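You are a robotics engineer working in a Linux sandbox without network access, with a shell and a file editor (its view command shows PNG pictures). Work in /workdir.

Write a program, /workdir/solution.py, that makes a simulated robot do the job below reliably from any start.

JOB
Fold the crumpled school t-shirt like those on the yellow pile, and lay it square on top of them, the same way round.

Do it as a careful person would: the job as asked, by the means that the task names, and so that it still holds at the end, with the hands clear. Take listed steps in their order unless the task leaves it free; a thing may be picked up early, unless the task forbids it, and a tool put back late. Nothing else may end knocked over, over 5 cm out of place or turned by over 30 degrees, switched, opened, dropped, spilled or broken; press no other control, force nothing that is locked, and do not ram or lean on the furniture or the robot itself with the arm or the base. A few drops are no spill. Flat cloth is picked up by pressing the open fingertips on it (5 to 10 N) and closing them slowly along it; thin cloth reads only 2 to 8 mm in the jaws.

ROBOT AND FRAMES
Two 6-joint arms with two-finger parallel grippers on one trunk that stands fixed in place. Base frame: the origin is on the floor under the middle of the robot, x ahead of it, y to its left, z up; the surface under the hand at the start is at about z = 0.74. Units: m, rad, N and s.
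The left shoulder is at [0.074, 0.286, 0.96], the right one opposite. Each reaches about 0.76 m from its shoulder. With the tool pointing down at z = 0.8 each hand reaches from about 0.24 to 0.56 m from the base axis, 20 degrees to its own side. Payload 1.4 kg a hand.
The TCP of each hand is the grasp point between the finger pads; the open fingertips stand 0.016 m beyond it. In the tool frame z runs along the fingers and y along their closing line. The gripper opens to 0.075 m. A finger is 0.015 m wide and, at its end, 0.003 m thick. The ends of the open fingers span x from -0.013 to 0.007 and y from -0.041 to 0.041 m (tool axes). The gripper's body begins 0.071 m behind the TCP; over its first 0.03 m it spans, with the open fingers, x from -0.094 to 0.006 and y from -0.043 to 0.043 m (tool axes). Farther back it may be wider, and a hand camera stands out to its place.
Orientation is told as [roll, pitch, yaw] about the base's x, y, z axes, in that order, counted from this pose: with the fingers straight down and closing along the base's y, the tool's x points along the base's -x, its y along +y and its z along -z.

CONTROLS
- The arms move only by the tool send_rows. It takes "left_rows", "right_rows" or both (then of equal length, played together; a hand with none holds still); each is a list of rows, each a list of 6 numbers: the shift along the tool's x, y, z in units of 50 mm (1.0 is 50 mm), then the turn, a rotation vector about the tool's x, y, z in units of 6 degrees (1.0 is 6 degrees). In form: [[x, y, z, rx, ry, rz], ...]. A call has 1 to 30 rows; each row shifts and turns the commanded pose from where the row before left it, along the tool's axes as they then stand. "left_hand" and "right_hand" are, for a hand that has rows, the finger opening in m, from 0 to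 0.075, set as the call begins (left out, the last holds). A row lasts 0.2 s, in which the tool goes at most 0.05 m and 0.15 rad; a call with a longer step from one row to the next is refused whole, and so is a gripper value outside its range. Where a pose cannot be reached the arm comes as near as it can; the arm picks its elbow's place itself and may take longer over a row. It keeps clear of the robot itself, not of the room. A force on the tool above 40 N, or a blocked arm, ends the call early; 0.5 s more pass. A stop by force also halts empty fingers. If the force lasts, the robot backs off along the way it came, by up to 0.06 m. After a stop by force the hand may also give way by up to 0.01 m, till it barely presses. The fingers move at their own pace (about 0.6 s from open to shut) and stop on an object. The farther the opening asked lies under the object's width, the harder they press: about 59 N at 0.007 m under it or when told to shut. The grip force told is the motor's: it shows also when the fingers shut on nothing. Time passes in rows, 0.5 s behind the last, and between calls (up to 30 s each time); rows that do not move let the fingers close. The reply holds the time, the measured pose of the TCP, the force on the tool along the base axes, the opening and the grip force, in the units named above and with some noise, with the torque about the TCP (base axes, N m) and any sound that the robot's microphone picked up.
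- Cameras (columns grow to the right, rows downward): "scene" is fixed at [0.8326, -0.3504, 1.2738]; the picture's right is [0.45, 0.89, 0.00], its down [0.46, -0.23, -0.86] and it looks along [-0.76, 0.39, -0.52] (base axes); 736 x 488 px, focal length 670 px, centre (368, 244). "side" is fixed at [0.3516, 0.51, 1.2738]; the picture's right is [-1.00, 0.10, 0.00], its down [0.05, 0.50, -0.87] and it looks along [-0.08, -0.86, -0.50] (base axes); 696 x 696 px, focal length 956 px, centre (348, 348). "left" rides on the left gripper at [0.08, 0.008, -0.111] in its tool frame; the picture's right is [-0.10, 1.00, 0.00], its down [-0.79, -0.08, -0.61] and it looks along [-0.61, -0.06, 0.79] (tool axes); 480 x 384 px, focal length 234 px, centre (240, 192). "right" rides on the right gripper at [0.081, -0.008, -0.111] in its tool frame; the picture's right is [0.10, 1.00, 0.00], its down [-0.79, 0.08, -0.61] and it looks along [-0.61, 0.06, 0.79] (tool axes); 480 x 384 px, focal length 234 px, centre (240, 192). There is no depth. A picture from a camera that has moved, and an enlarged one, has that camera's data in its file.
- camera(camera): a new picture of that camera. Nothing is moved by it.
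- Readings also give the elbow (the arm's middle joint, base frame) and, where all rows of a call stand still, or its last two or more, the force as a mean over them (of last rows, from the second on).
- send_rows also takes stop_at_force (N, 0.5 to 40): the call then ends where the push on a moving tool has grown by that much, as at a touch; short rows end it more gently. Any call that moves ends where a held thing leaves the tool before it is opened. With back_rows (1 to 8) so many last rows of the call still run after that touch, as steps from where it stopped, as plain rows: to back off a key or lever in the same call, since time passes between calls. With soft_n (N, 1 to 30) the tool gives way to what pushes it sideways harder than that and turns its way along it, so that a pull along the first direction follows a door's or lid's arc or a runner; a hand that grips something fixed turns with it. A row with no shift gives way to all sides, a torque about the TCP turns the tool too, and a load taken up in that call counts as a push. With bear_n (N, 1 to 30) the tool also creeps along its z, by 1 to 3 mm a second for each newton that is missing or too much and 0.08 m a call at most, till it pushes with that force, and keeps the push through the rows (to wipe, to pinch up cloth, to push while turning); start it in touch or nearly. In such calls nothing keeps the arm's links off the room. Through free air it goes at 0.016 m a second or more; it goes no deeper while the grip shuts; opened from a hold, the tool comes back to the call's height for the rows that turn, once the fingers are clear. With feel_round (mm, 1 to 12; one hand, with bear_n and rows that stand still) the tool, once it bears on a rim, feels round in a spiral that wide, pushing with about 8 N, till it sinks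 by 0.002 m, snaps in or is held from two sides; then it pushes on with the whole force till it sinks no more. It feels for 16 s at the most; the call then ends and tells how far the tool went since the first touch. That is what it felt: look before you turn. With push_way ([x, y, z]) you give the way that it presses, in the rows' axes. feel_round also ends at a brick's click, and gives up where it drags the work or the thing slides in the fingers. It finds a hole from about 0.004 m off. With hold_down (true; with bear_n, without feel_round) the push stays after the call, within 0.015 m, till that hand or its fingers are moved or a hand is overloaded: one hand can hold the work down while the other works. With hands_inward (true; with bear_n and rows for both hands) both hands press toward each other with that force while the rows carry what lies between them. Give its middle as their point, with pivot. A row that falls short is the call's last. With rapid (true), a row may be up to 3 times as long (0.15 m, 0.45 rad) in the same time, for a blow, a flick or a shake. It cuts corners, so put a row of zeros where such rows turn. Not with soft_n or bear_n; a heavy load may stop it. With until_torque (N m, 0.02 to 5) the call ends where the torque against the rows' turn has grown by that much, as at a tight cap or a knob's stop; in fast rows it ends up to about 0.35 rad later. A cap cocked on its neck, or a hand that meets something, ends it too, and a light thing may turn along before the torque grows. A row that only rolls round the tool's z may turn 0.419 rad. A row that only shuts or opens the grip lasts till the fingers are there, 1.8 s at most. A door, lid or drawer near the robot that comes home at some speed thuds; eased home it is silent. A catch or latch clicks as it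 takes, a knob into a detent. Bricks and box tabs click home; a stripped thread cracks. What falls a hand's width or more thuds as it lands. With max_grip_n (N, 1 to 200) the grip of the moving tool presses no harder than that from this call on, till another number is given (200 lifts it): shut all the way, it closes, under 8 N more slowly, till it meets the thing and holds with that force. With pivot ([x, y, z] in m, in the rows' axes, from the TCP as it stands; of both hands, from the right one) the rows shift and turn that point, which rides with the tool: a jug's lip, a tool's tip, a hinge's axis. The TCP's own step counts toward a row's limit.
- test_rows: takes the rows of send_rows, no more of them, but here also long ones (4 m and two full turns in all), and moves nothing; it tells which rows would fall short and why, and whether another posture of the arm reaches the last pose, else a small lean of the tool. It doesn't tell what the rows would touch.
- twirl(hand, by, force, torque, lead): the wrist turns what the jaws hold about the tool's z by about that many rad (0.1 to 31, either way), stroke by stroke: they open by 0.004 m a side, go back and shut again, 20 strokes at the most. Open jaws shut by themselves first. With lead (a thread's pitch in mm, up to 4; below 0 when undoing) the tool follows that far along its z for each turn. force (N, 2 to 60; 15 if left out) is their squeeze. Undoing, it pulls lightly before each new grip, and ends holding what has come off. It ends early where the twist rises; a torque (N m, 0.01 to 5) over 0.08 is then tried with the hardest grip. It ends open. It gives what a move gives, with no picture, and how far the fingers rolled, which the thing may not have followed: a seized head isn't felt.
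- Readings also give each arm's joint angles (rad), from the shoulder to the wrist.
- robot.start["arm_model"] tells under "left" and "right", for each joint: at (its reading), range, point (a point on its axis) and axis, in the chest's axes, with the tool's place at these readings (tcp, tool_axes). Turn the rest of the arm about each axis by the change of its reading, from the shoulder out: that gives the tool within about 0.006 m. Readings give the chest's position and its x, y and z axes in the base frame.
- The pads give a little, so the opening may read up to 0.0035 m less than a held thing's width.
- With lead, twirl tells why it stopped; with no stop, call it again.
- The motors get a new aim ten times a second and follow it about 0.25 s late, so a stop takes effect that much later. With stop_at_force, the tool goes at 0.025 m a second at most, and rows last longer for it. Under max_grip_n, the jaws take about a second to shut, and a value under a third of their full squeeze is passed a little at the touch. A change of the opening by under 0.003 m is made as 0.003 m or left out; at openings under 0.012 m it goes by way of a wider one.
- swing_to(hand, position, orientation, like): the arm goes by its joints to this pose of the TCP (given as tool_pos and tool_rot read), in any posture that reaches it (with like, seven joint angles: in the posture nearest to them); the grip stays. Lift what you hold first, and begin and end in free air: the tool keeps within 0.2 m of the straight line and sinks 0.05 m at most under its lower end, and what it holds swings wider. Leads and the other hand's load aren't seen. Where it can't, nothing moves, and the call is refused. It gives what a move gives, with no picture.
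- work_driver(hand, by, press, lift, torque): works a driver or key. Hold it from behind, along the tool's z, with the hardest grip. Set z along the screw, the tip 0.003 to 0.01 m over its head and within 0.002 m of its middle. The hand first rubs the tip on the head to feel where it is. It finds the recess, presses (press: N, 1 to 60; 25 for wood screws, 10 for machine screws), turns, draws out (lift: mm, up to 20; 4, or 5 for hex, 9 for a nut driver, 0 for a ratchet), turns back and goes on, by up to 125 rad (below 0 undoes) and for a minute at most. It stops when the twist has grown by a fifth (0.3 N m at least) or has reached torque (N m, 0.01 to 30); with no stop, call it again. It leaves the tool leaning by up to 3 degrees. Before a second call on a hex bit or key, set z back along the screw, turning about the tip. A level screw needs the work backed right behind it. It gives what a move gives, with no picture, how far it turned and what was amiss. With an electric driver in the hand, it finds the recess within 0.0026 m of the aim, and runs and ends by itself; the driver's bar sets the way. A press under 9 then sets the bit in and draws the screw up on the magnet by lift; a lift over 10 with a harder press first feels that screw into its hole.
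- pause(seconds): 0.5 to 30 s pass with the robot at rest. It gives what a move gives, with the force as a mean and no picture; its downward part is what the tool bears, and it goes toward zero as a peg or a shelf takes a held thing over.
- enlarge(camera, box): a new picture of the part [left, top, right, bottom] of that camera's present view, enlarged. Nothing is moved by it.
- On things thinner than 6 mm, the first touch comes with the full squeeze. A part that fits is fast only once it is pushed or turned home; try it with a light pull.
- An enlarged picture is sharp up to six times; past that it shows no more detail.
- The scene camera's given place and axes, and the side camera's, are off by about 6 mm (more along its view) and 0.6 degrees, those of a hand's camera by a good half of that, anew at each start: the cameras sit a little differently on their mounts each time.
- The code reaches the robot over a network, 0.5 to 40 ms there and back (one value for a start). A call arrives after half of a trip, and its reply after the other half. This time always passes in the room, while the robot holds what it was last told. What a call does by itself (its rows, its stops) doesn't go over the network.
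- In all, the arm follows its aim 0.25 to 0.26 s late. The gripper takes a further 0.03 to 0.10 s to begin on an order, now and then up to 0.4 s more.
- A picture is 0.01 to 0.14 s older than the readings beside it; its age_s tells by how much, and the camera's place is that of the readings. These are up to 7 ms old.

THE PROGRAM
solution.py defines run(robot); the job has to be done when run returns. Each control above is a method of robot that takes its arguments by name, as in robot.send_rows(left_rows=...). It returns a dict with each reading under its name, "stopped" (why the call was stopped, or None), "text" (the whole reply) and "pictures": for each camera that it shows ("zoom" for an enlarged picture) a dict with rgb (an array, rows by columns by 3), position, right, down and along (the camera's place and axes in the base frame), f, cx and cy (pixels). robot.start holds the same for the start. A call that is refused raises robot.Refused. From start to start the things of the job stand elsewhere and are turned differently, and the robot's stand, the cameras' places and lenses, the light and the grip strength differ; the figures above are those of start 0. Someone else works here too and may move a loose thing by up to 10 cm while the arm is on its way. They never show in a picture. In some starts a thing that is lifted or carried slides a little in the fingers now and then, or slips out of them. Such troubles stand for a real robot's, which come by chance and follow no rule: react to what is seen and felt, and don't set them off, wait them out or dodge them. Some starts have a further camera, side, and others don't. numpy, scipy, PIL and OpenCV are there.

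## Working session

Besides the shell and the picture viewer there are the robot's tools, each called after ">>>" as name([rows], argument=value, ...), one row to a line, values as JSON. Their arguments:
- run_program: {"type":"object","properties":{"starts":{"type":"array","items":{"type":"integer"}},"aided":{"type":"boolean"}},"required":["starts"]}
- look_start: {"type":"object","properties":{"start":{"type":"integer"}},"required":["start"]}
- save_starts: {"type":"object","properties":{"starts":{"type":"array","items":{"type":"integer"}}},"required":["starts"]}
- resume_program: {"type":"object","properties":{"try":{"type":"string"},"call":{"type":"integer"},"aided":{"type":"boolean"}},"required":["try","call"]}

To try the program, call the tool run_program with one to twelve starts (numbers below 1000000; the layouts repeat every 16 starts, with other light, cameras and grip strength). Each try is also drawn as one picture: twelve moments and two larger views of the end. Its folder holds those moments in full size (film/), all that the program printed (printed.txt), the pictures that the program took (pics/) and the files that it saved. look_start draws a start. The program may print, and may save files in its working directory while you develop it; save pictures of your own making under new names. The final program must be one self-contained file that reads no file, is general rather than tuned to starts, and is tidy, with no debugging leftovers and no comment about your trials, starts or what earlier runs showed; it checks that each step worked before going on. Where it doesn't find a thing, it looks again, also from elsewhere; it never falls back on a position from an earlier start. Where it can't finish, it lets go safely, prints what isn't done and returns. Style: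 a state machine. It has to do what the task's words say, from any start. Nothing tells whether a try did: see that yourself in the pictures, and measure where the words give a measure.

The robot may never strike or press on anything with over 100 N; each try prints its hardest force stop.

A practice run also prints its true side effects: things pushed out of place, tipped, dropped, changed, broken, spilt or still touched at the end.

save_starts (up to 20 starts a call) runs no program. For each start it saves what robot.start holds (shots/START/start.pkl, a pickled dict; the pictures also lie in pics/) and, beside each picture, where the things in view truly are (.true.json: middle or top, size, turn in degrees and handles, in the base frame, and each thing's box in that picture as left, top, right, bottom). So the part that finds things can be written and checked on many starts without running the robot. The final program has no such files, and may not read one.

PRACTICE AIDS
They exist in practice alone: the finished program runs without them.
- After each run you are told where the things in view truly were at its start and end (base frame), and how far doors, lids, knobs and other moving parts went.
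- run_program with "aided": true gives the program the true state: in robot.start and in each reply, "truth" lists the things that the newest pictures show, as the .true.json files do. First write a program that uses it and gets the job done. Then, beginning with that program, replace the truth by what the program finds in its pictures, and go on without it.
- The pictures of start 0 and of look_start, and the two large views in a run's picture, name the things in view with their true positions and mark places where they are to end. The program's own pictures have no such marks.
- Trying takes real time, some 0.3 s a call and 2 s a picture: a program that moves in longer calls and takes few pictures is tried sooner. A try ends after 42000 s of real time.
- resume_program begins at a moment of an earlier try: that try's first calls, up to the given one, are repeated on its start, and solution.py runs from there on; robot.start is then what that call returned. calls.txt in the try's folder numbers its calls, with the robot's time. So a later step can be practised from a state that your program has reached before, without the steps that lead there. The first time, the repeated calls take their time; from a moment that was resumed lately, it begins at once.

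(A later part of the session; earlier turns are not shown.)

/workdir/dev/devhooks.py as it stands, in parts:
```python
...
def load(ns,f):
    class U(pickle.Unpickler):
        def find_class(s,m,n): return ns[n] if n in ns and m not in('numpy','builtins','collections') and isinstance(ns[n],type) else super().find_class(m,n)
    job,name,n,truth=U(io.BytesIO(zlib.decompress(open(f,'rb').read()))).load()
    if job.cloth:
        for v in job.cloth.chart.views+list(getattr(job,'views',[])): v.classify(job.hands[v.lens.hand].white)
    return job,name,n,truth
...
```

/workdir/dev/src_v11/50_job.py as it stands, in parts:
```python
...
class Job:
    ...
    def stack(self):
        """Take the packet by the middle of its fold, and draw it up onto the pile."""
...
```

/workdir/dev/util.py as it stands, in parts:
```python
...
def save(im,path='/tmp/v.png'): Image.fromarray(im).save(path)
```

View /tmp/v1.png

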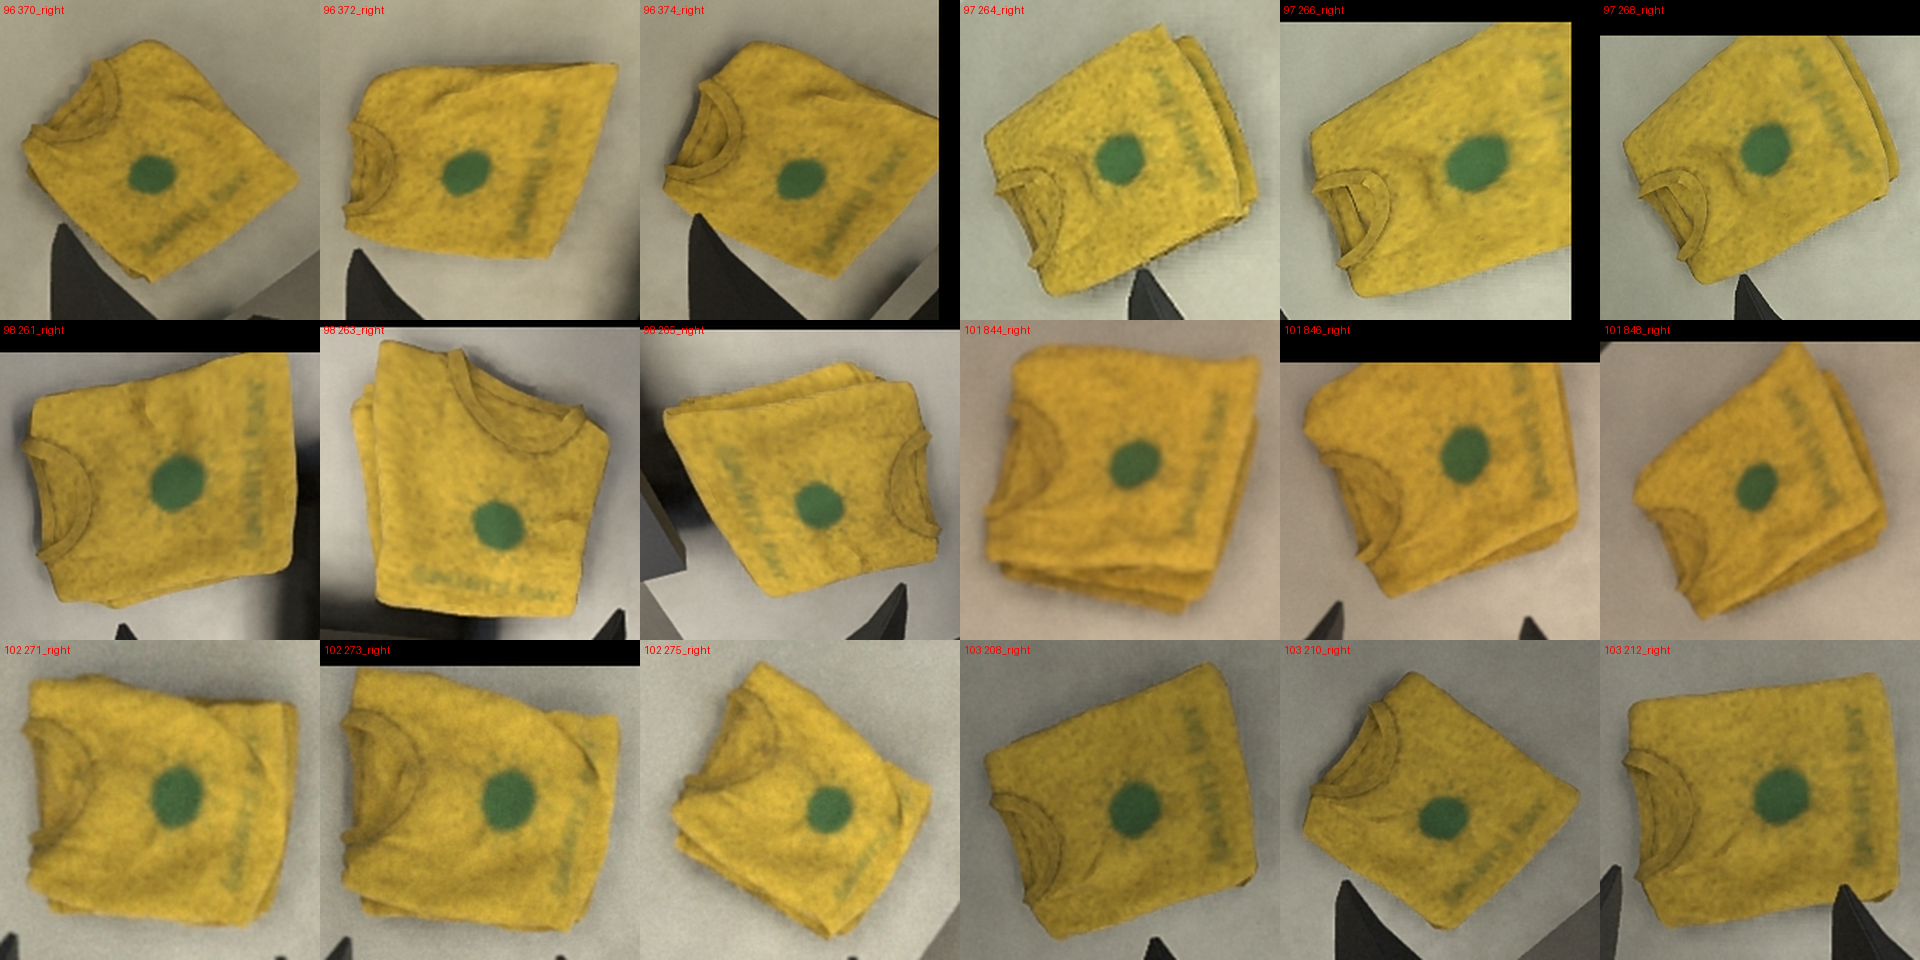

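View /tmp/v2.png

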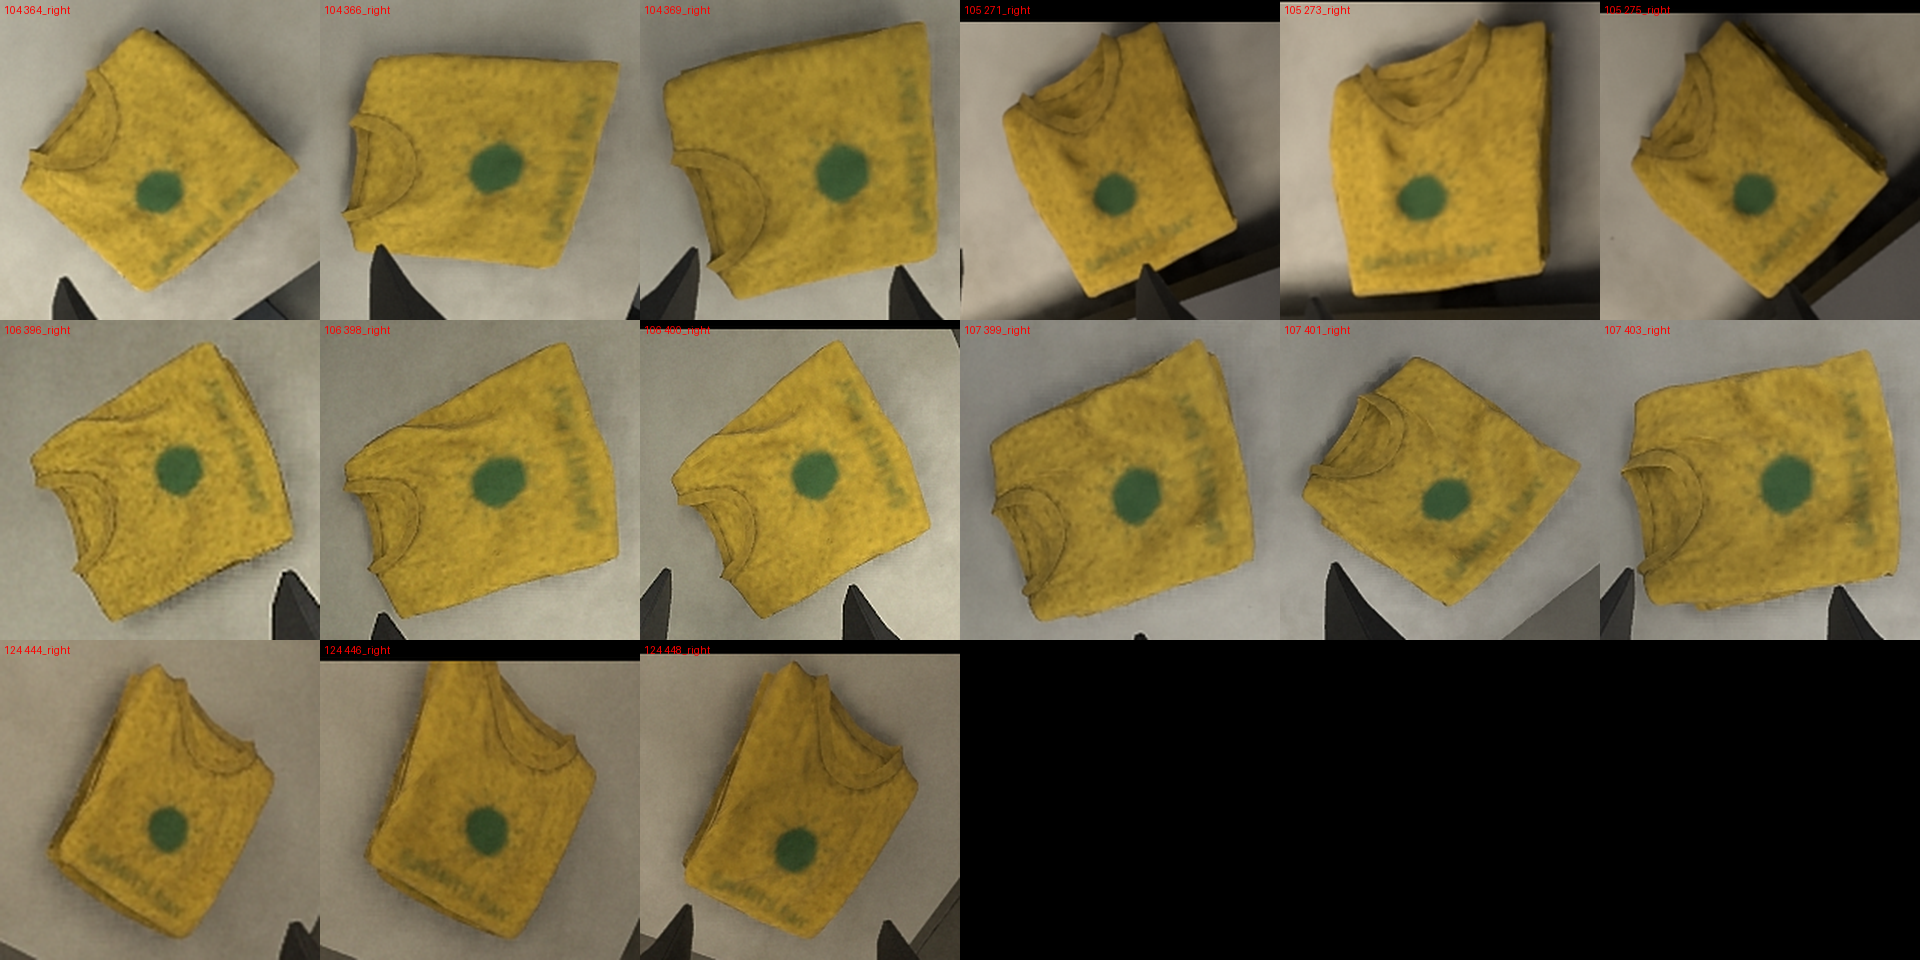

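View /tmp/v.png

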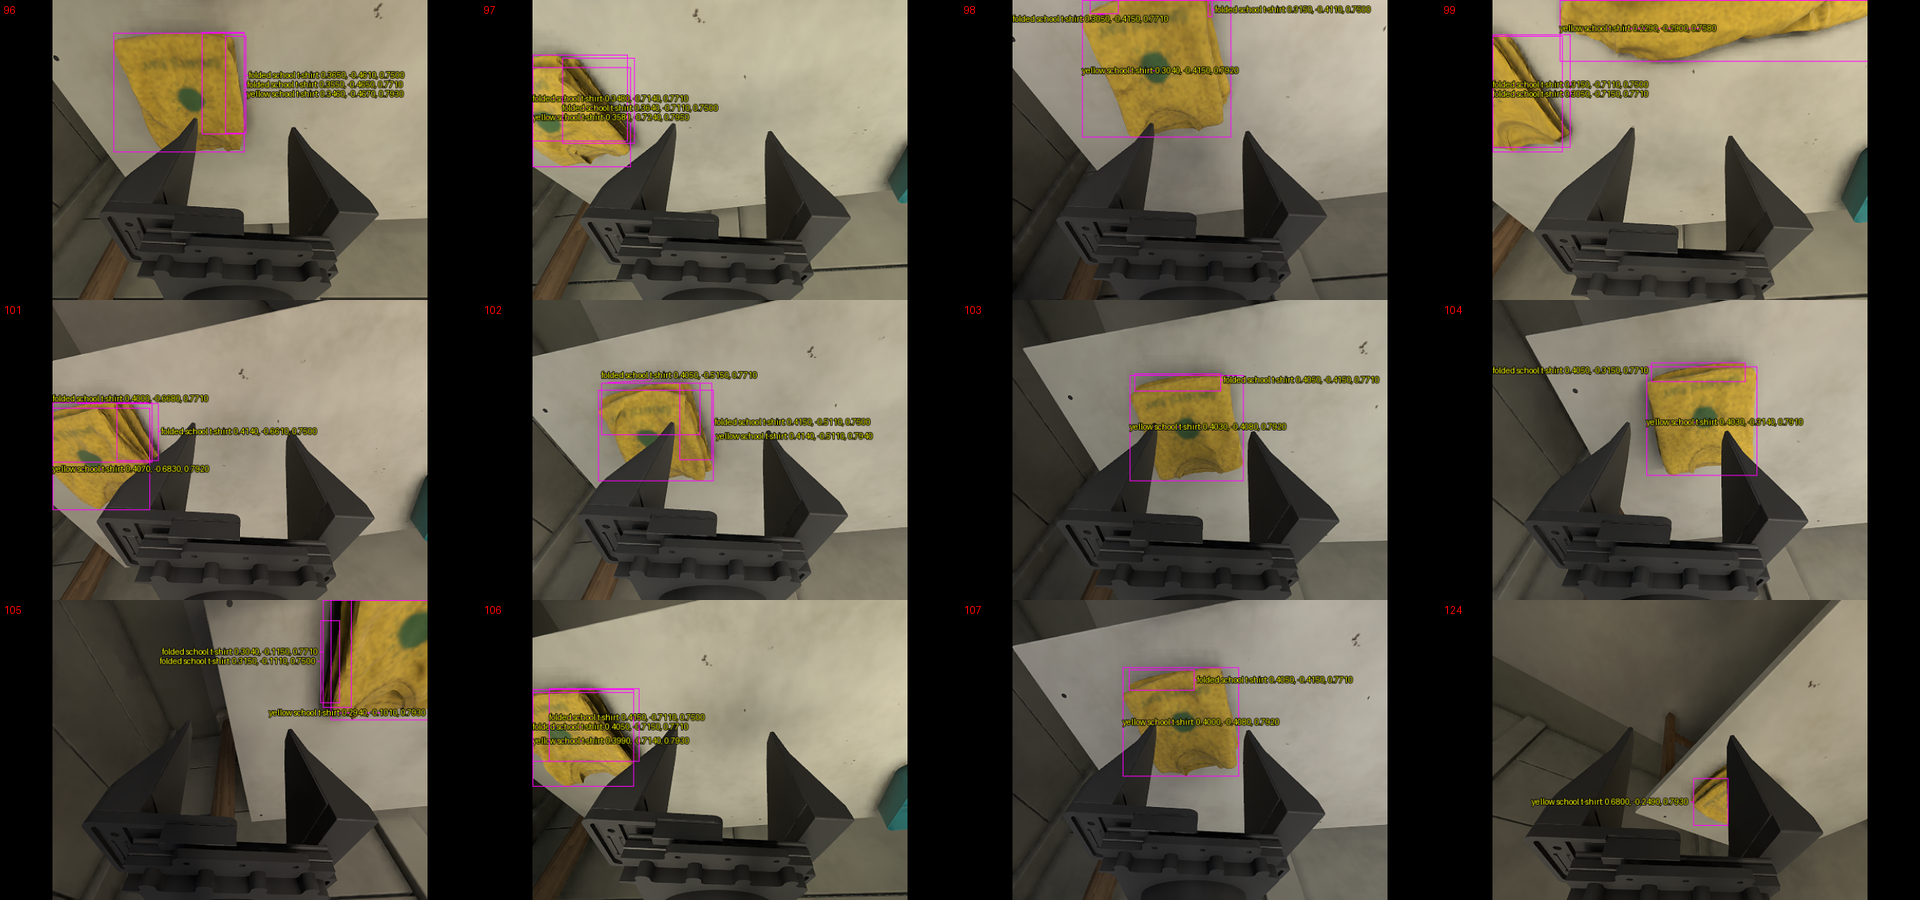

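```bash
cd /workdir; ls runs/037_start101/pics | grep png | sed 's/.png//' | tr '\n' ' ' | cut -c1-1500; echo; ls runs/037_start101/film; cat runs/037_start101/pics/$(ls runs/037_start101/pics | grep json | tail -1); echo; grep -v -E "s (send_rows|camera)$" runs/037_start101/calls.txt | head; du -sh runs/037*|head -3
```

```text
000_left 000_right 000_scene 000_side 002_left 003_right 005_left 006_right 009_left 010_right 012_left 013_right 015_left 016_right 019_left 020_right 022_left 023_right 026_right 028_right 030_right 033_right 035_right 037_right 040_left 041_right 052_left 065_left 082_left 098_left 099_right 102_left 103_right 117_left 118_right 121_left 122_right 131_left 149_left 164_left 165_right 175_left 190_left 191_right 205_left 206_right 208_left 209_right 221_left 222_right 224_left 225_right 238_left 239_right 251_left 252_right 262_right 265_right 267_right 269_left 270_right 279_right 281_right 283_right 292_right 294_right 297_right 305_right 307_right 309_right 318_right 320_right 322_right 340_right 342_right 344_right 354_left 363_left 374_left 388_left 389_right 400_left 401_right 413_left 414_right 425_left 426_right 437_right 439_right 441_right 443_left 444_right 452_right 454_right 457_right 466_right 468_right 470_right 478_right 480_right 482_right 485_left 486_right 488_left 489_right 491_left 492_right 494_left 495_right 498_right 500_right 502_right 504_left 505_right 507_left 508_right 510_left 511_right 514_right 516_right 518_right 520_left 521_right 524_left 525_right 527_left 528_right 530_left 531_right 534_right 536_right 538_right 540_left 541_right 543_left 544_right 546_left 547_right 549_left 550_right 559_left 568_left 583_left 584_right 586_left 587_right 598_left 599_right 614_left 615_right 625_left 626_right 642_left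 643_right 648_right 650_right 

00_0s.png
01_46s.png
02_103s.png
03_146s.png
04_211s.png
05_302s.png
06_473s.png
07_647s.png
08_804s.png
09_939s.png
10_1163s.png
11_1332s.png
{"position": [0.2572, -0.5858, 1.3208], "right": [-0.6862, 0.3221, -0.6522], "down": [0.2255, 0.9466, 0.2301], "along": [0.6916, 0.0109, -0.7222], "f": 233.6, "cx": 240.0, "cy": 192.0, "age_s": 0.086}
51M	runs/037_start101
22M	runs/037_start102
18M	runs/037_start103
```

View /workdir/runs/037_start99/film.png

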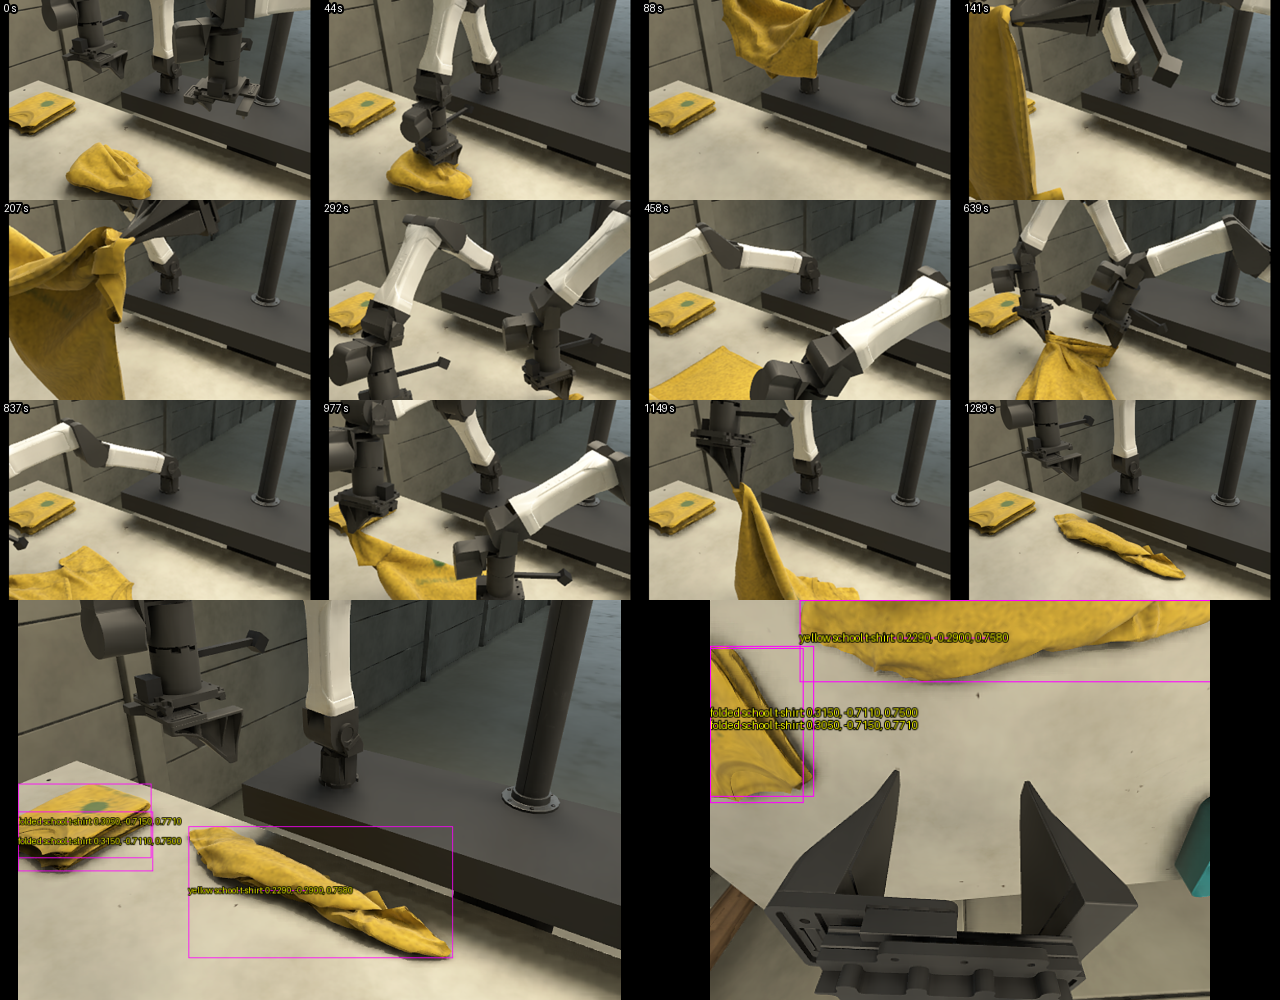

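```bash
cd /workdir; cat > dev/tops.py <<'EOF'
"""tops.py RUN START [first last] : hand pictures of an unaided try, grouped and projected on the table"""
import sys,glob,os,json
import numpy as np, cv2
from PIL import Image, ImageDraw
run,s=sys.argv[1:3]; lo,hi=(int(sys.argv[3]),int(sys.argv[4])) if len(sys.argv)>3 else (1,9999)
d=f'/workdir/runs/{run}_start{s}'
calls=[l.split() for l in open(d+'/calls.txt')]
cams=[(int(c[0]),float(c[1])) for c in calls if c[-1]=='camera']
fs=[f for f in sorted(glob.glob(d+'/pics/*.png'),key=lambda f:int(os.path.basename(f).split('_')[0])) if not os.path.basename(f).startswith('000')]
assert len(fs)==len(cams),(len(fs),len(cams))
groups=[]
for f,(n,t) in zip(fs,cams):
    if groups and n-groups[-1][-1][1]<=3: groups[-1].append((f,n,t))
    else: groups.append([(f,n,t)])
Y0,Y1=(float(sys.argv[5]),float(sys.argv[6])) if len(sys.argv)>5 else (-0.6,0.5)
c=0.004; X,Y=np.meshgrid(np.arange(0.95,0.1,-c),np.arange(Y1,Y0,-c),indexing='ij'); P=np.stack([X,Y,0*X+0.745],-1); tiles=[]
for g in groups:
    if not lo<=g[0][1]<=hi: continue
    best=np.zeros(X.shape); out=np.zeros(X.shape+(3,),'u1')
    for f,n,t in g:
        j=json.load(open(f[:-4]+'.json')); im=np.asarray(Image.open(f).convert('RGB')); D=P-j['position']; z=D@j['along']
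        u,v=j['cx']+j['f']*(D@j['right'])/np.maximum(z,1e-3),j['cy']+j['f']*(D@j['down'])/np.maximum(z,1e-3)
        w=cv2.remap(im,u.astype('f4'),v.astype('f4'),cv2.INTER_LINEAR)
        q=(z>0.05)*(u>0)*(u<479)*(v>0)*(v<383)*(-D[...,2]/np.linalg.norm(D,axis=-1))*np.where(w.max(-1)<75,0.1,1)
        out[q>best]=w[q>best]; best=np.maximum(best,q)
    t=Image.fromarray(out); ImageDraw.Draw(t).text((3,3),f'{g[0][1]}-{g[-1][1]} {g[0][2]:.0f}s',fill=(255,0,0)); tiles.append(t)
w,h=tiles[0].size; C=1930//w; out=Image.new('RGB',(w*C,h*((len(tiles)+C-1)//C)))
for i,im in enumerate(tiles): out.paste(im,(w*(i%C),h*(i//C)))
out.save('/tmp/v.png'); print(len(tiles),out.size)
EOF
python dev/tops.py 037 99
```

```text
51 (1925, 1704)
```

View /tmp/v.png

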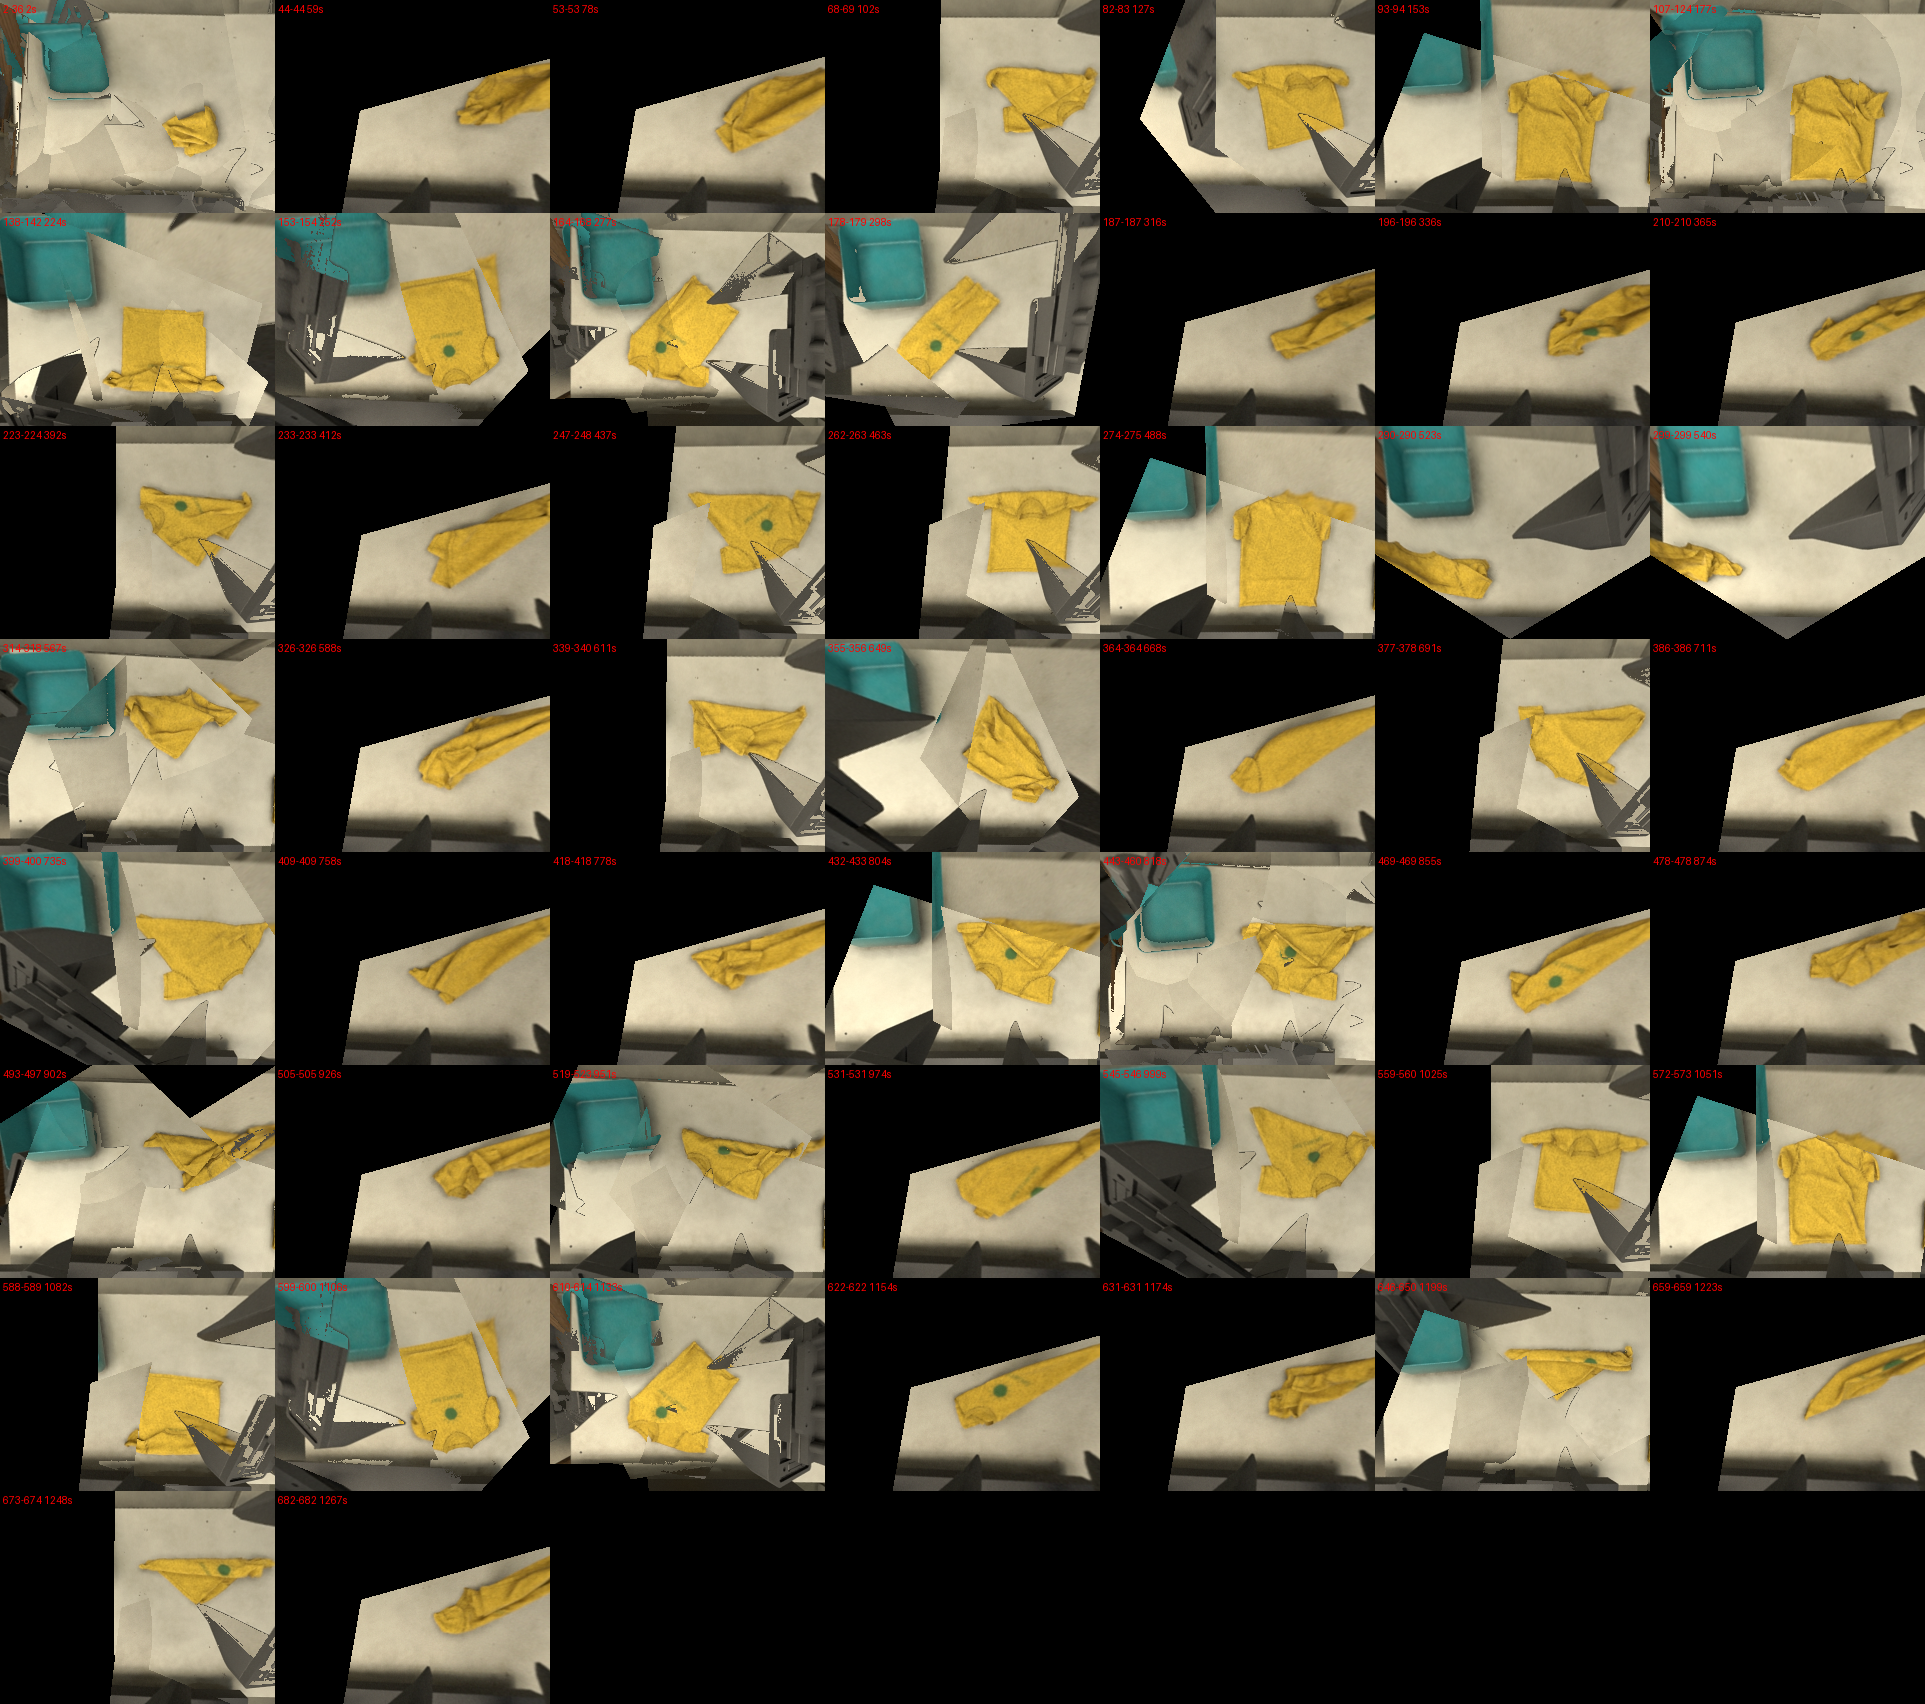

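```bash
cd /workdir; python dev/tops.py 037 101 230 720 -0.95 0.15; awk '$1>=395 && $1<=530 {printf "%s:%s%s ", $1,$2,($4=="camera"?"c":"")}' runs/037_start101/calls.txt
```

```text
30 (1925, 1065)
395:701.6 396:701.6c 397:701.6c 398:705.7 399:706.8 400:707.7 401:713.3 402:714.0 403:715.3 404:718.1 405:718.2c 406:719.8 407:719.8c 408:721.7 409:721.7c 410:725.5 411:726.7 412:727.6 413:730.3 414:731.8 415:733.0 416:733.7 417:736.6 418:736.6c 419:738.3 420:738.3c 421:740.4 422:740.4c 423:744.1 424:745.4 425:746.3 426:749.1 427:749.8 428:751.5 429:755.4 430:755.4c 431:757.4 432:757.4c 433:759.3 434:759.3c 435:762.8 436:762.8c 437:762.8c 438:765.6 439:765.6c 440:765.6c 441:769.1 442:769.1c 443:769.1c 444:772.1 445:772.1c 446:772.2c 447:774.6 448:776.6 449:776.6c 450:778.7 451:778.7c 452:780.6 453:780.6c 454:784.2 455:784.2c 456:784.3c 457:786.6 458:786.7c 459:786.7c 460:790.0 461:790.0c 462:790.0c 463:792.3 464:794.1 465:794.1c 466:796.2 467:796.2c 468:798.1 469:798.1c 470:801.7 471:801.7c 472:801.7c 473:804.0 474:804.0c 475:804.1c 476:807.5 477:807.5c 478:807.5c 479:810.6 480:810.6c 481:810.6c 482:812.9 483:815.0 484:815.0c 485:817.1 486:817.1c 487:819.0 488:819.0c 489:822.5 490:822.5c 491:822.5c 492:824.9 493:824.9c 494:824.9c 495:826.9 496:826.9c 497:827.0c 498:830.1 499:830.1c 500:830.1c 501:833.6 502:834.7 503:835.6 504:837.4 505:844.0 506:847.3 507:851.2 508:851.2c 509:852.3 510:855.5 511:856.6 512:857.5 513:859.2 514:866.1 515:867.8 516:871.6 517:871.6c 518:873.9 519:875.1 520:876.0 521:877.7 522:882.2 523:883.2 524:884.0 525:885.0 526:885.9 527:891.1 528:892.0 529:893.5 530:896.2 
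```

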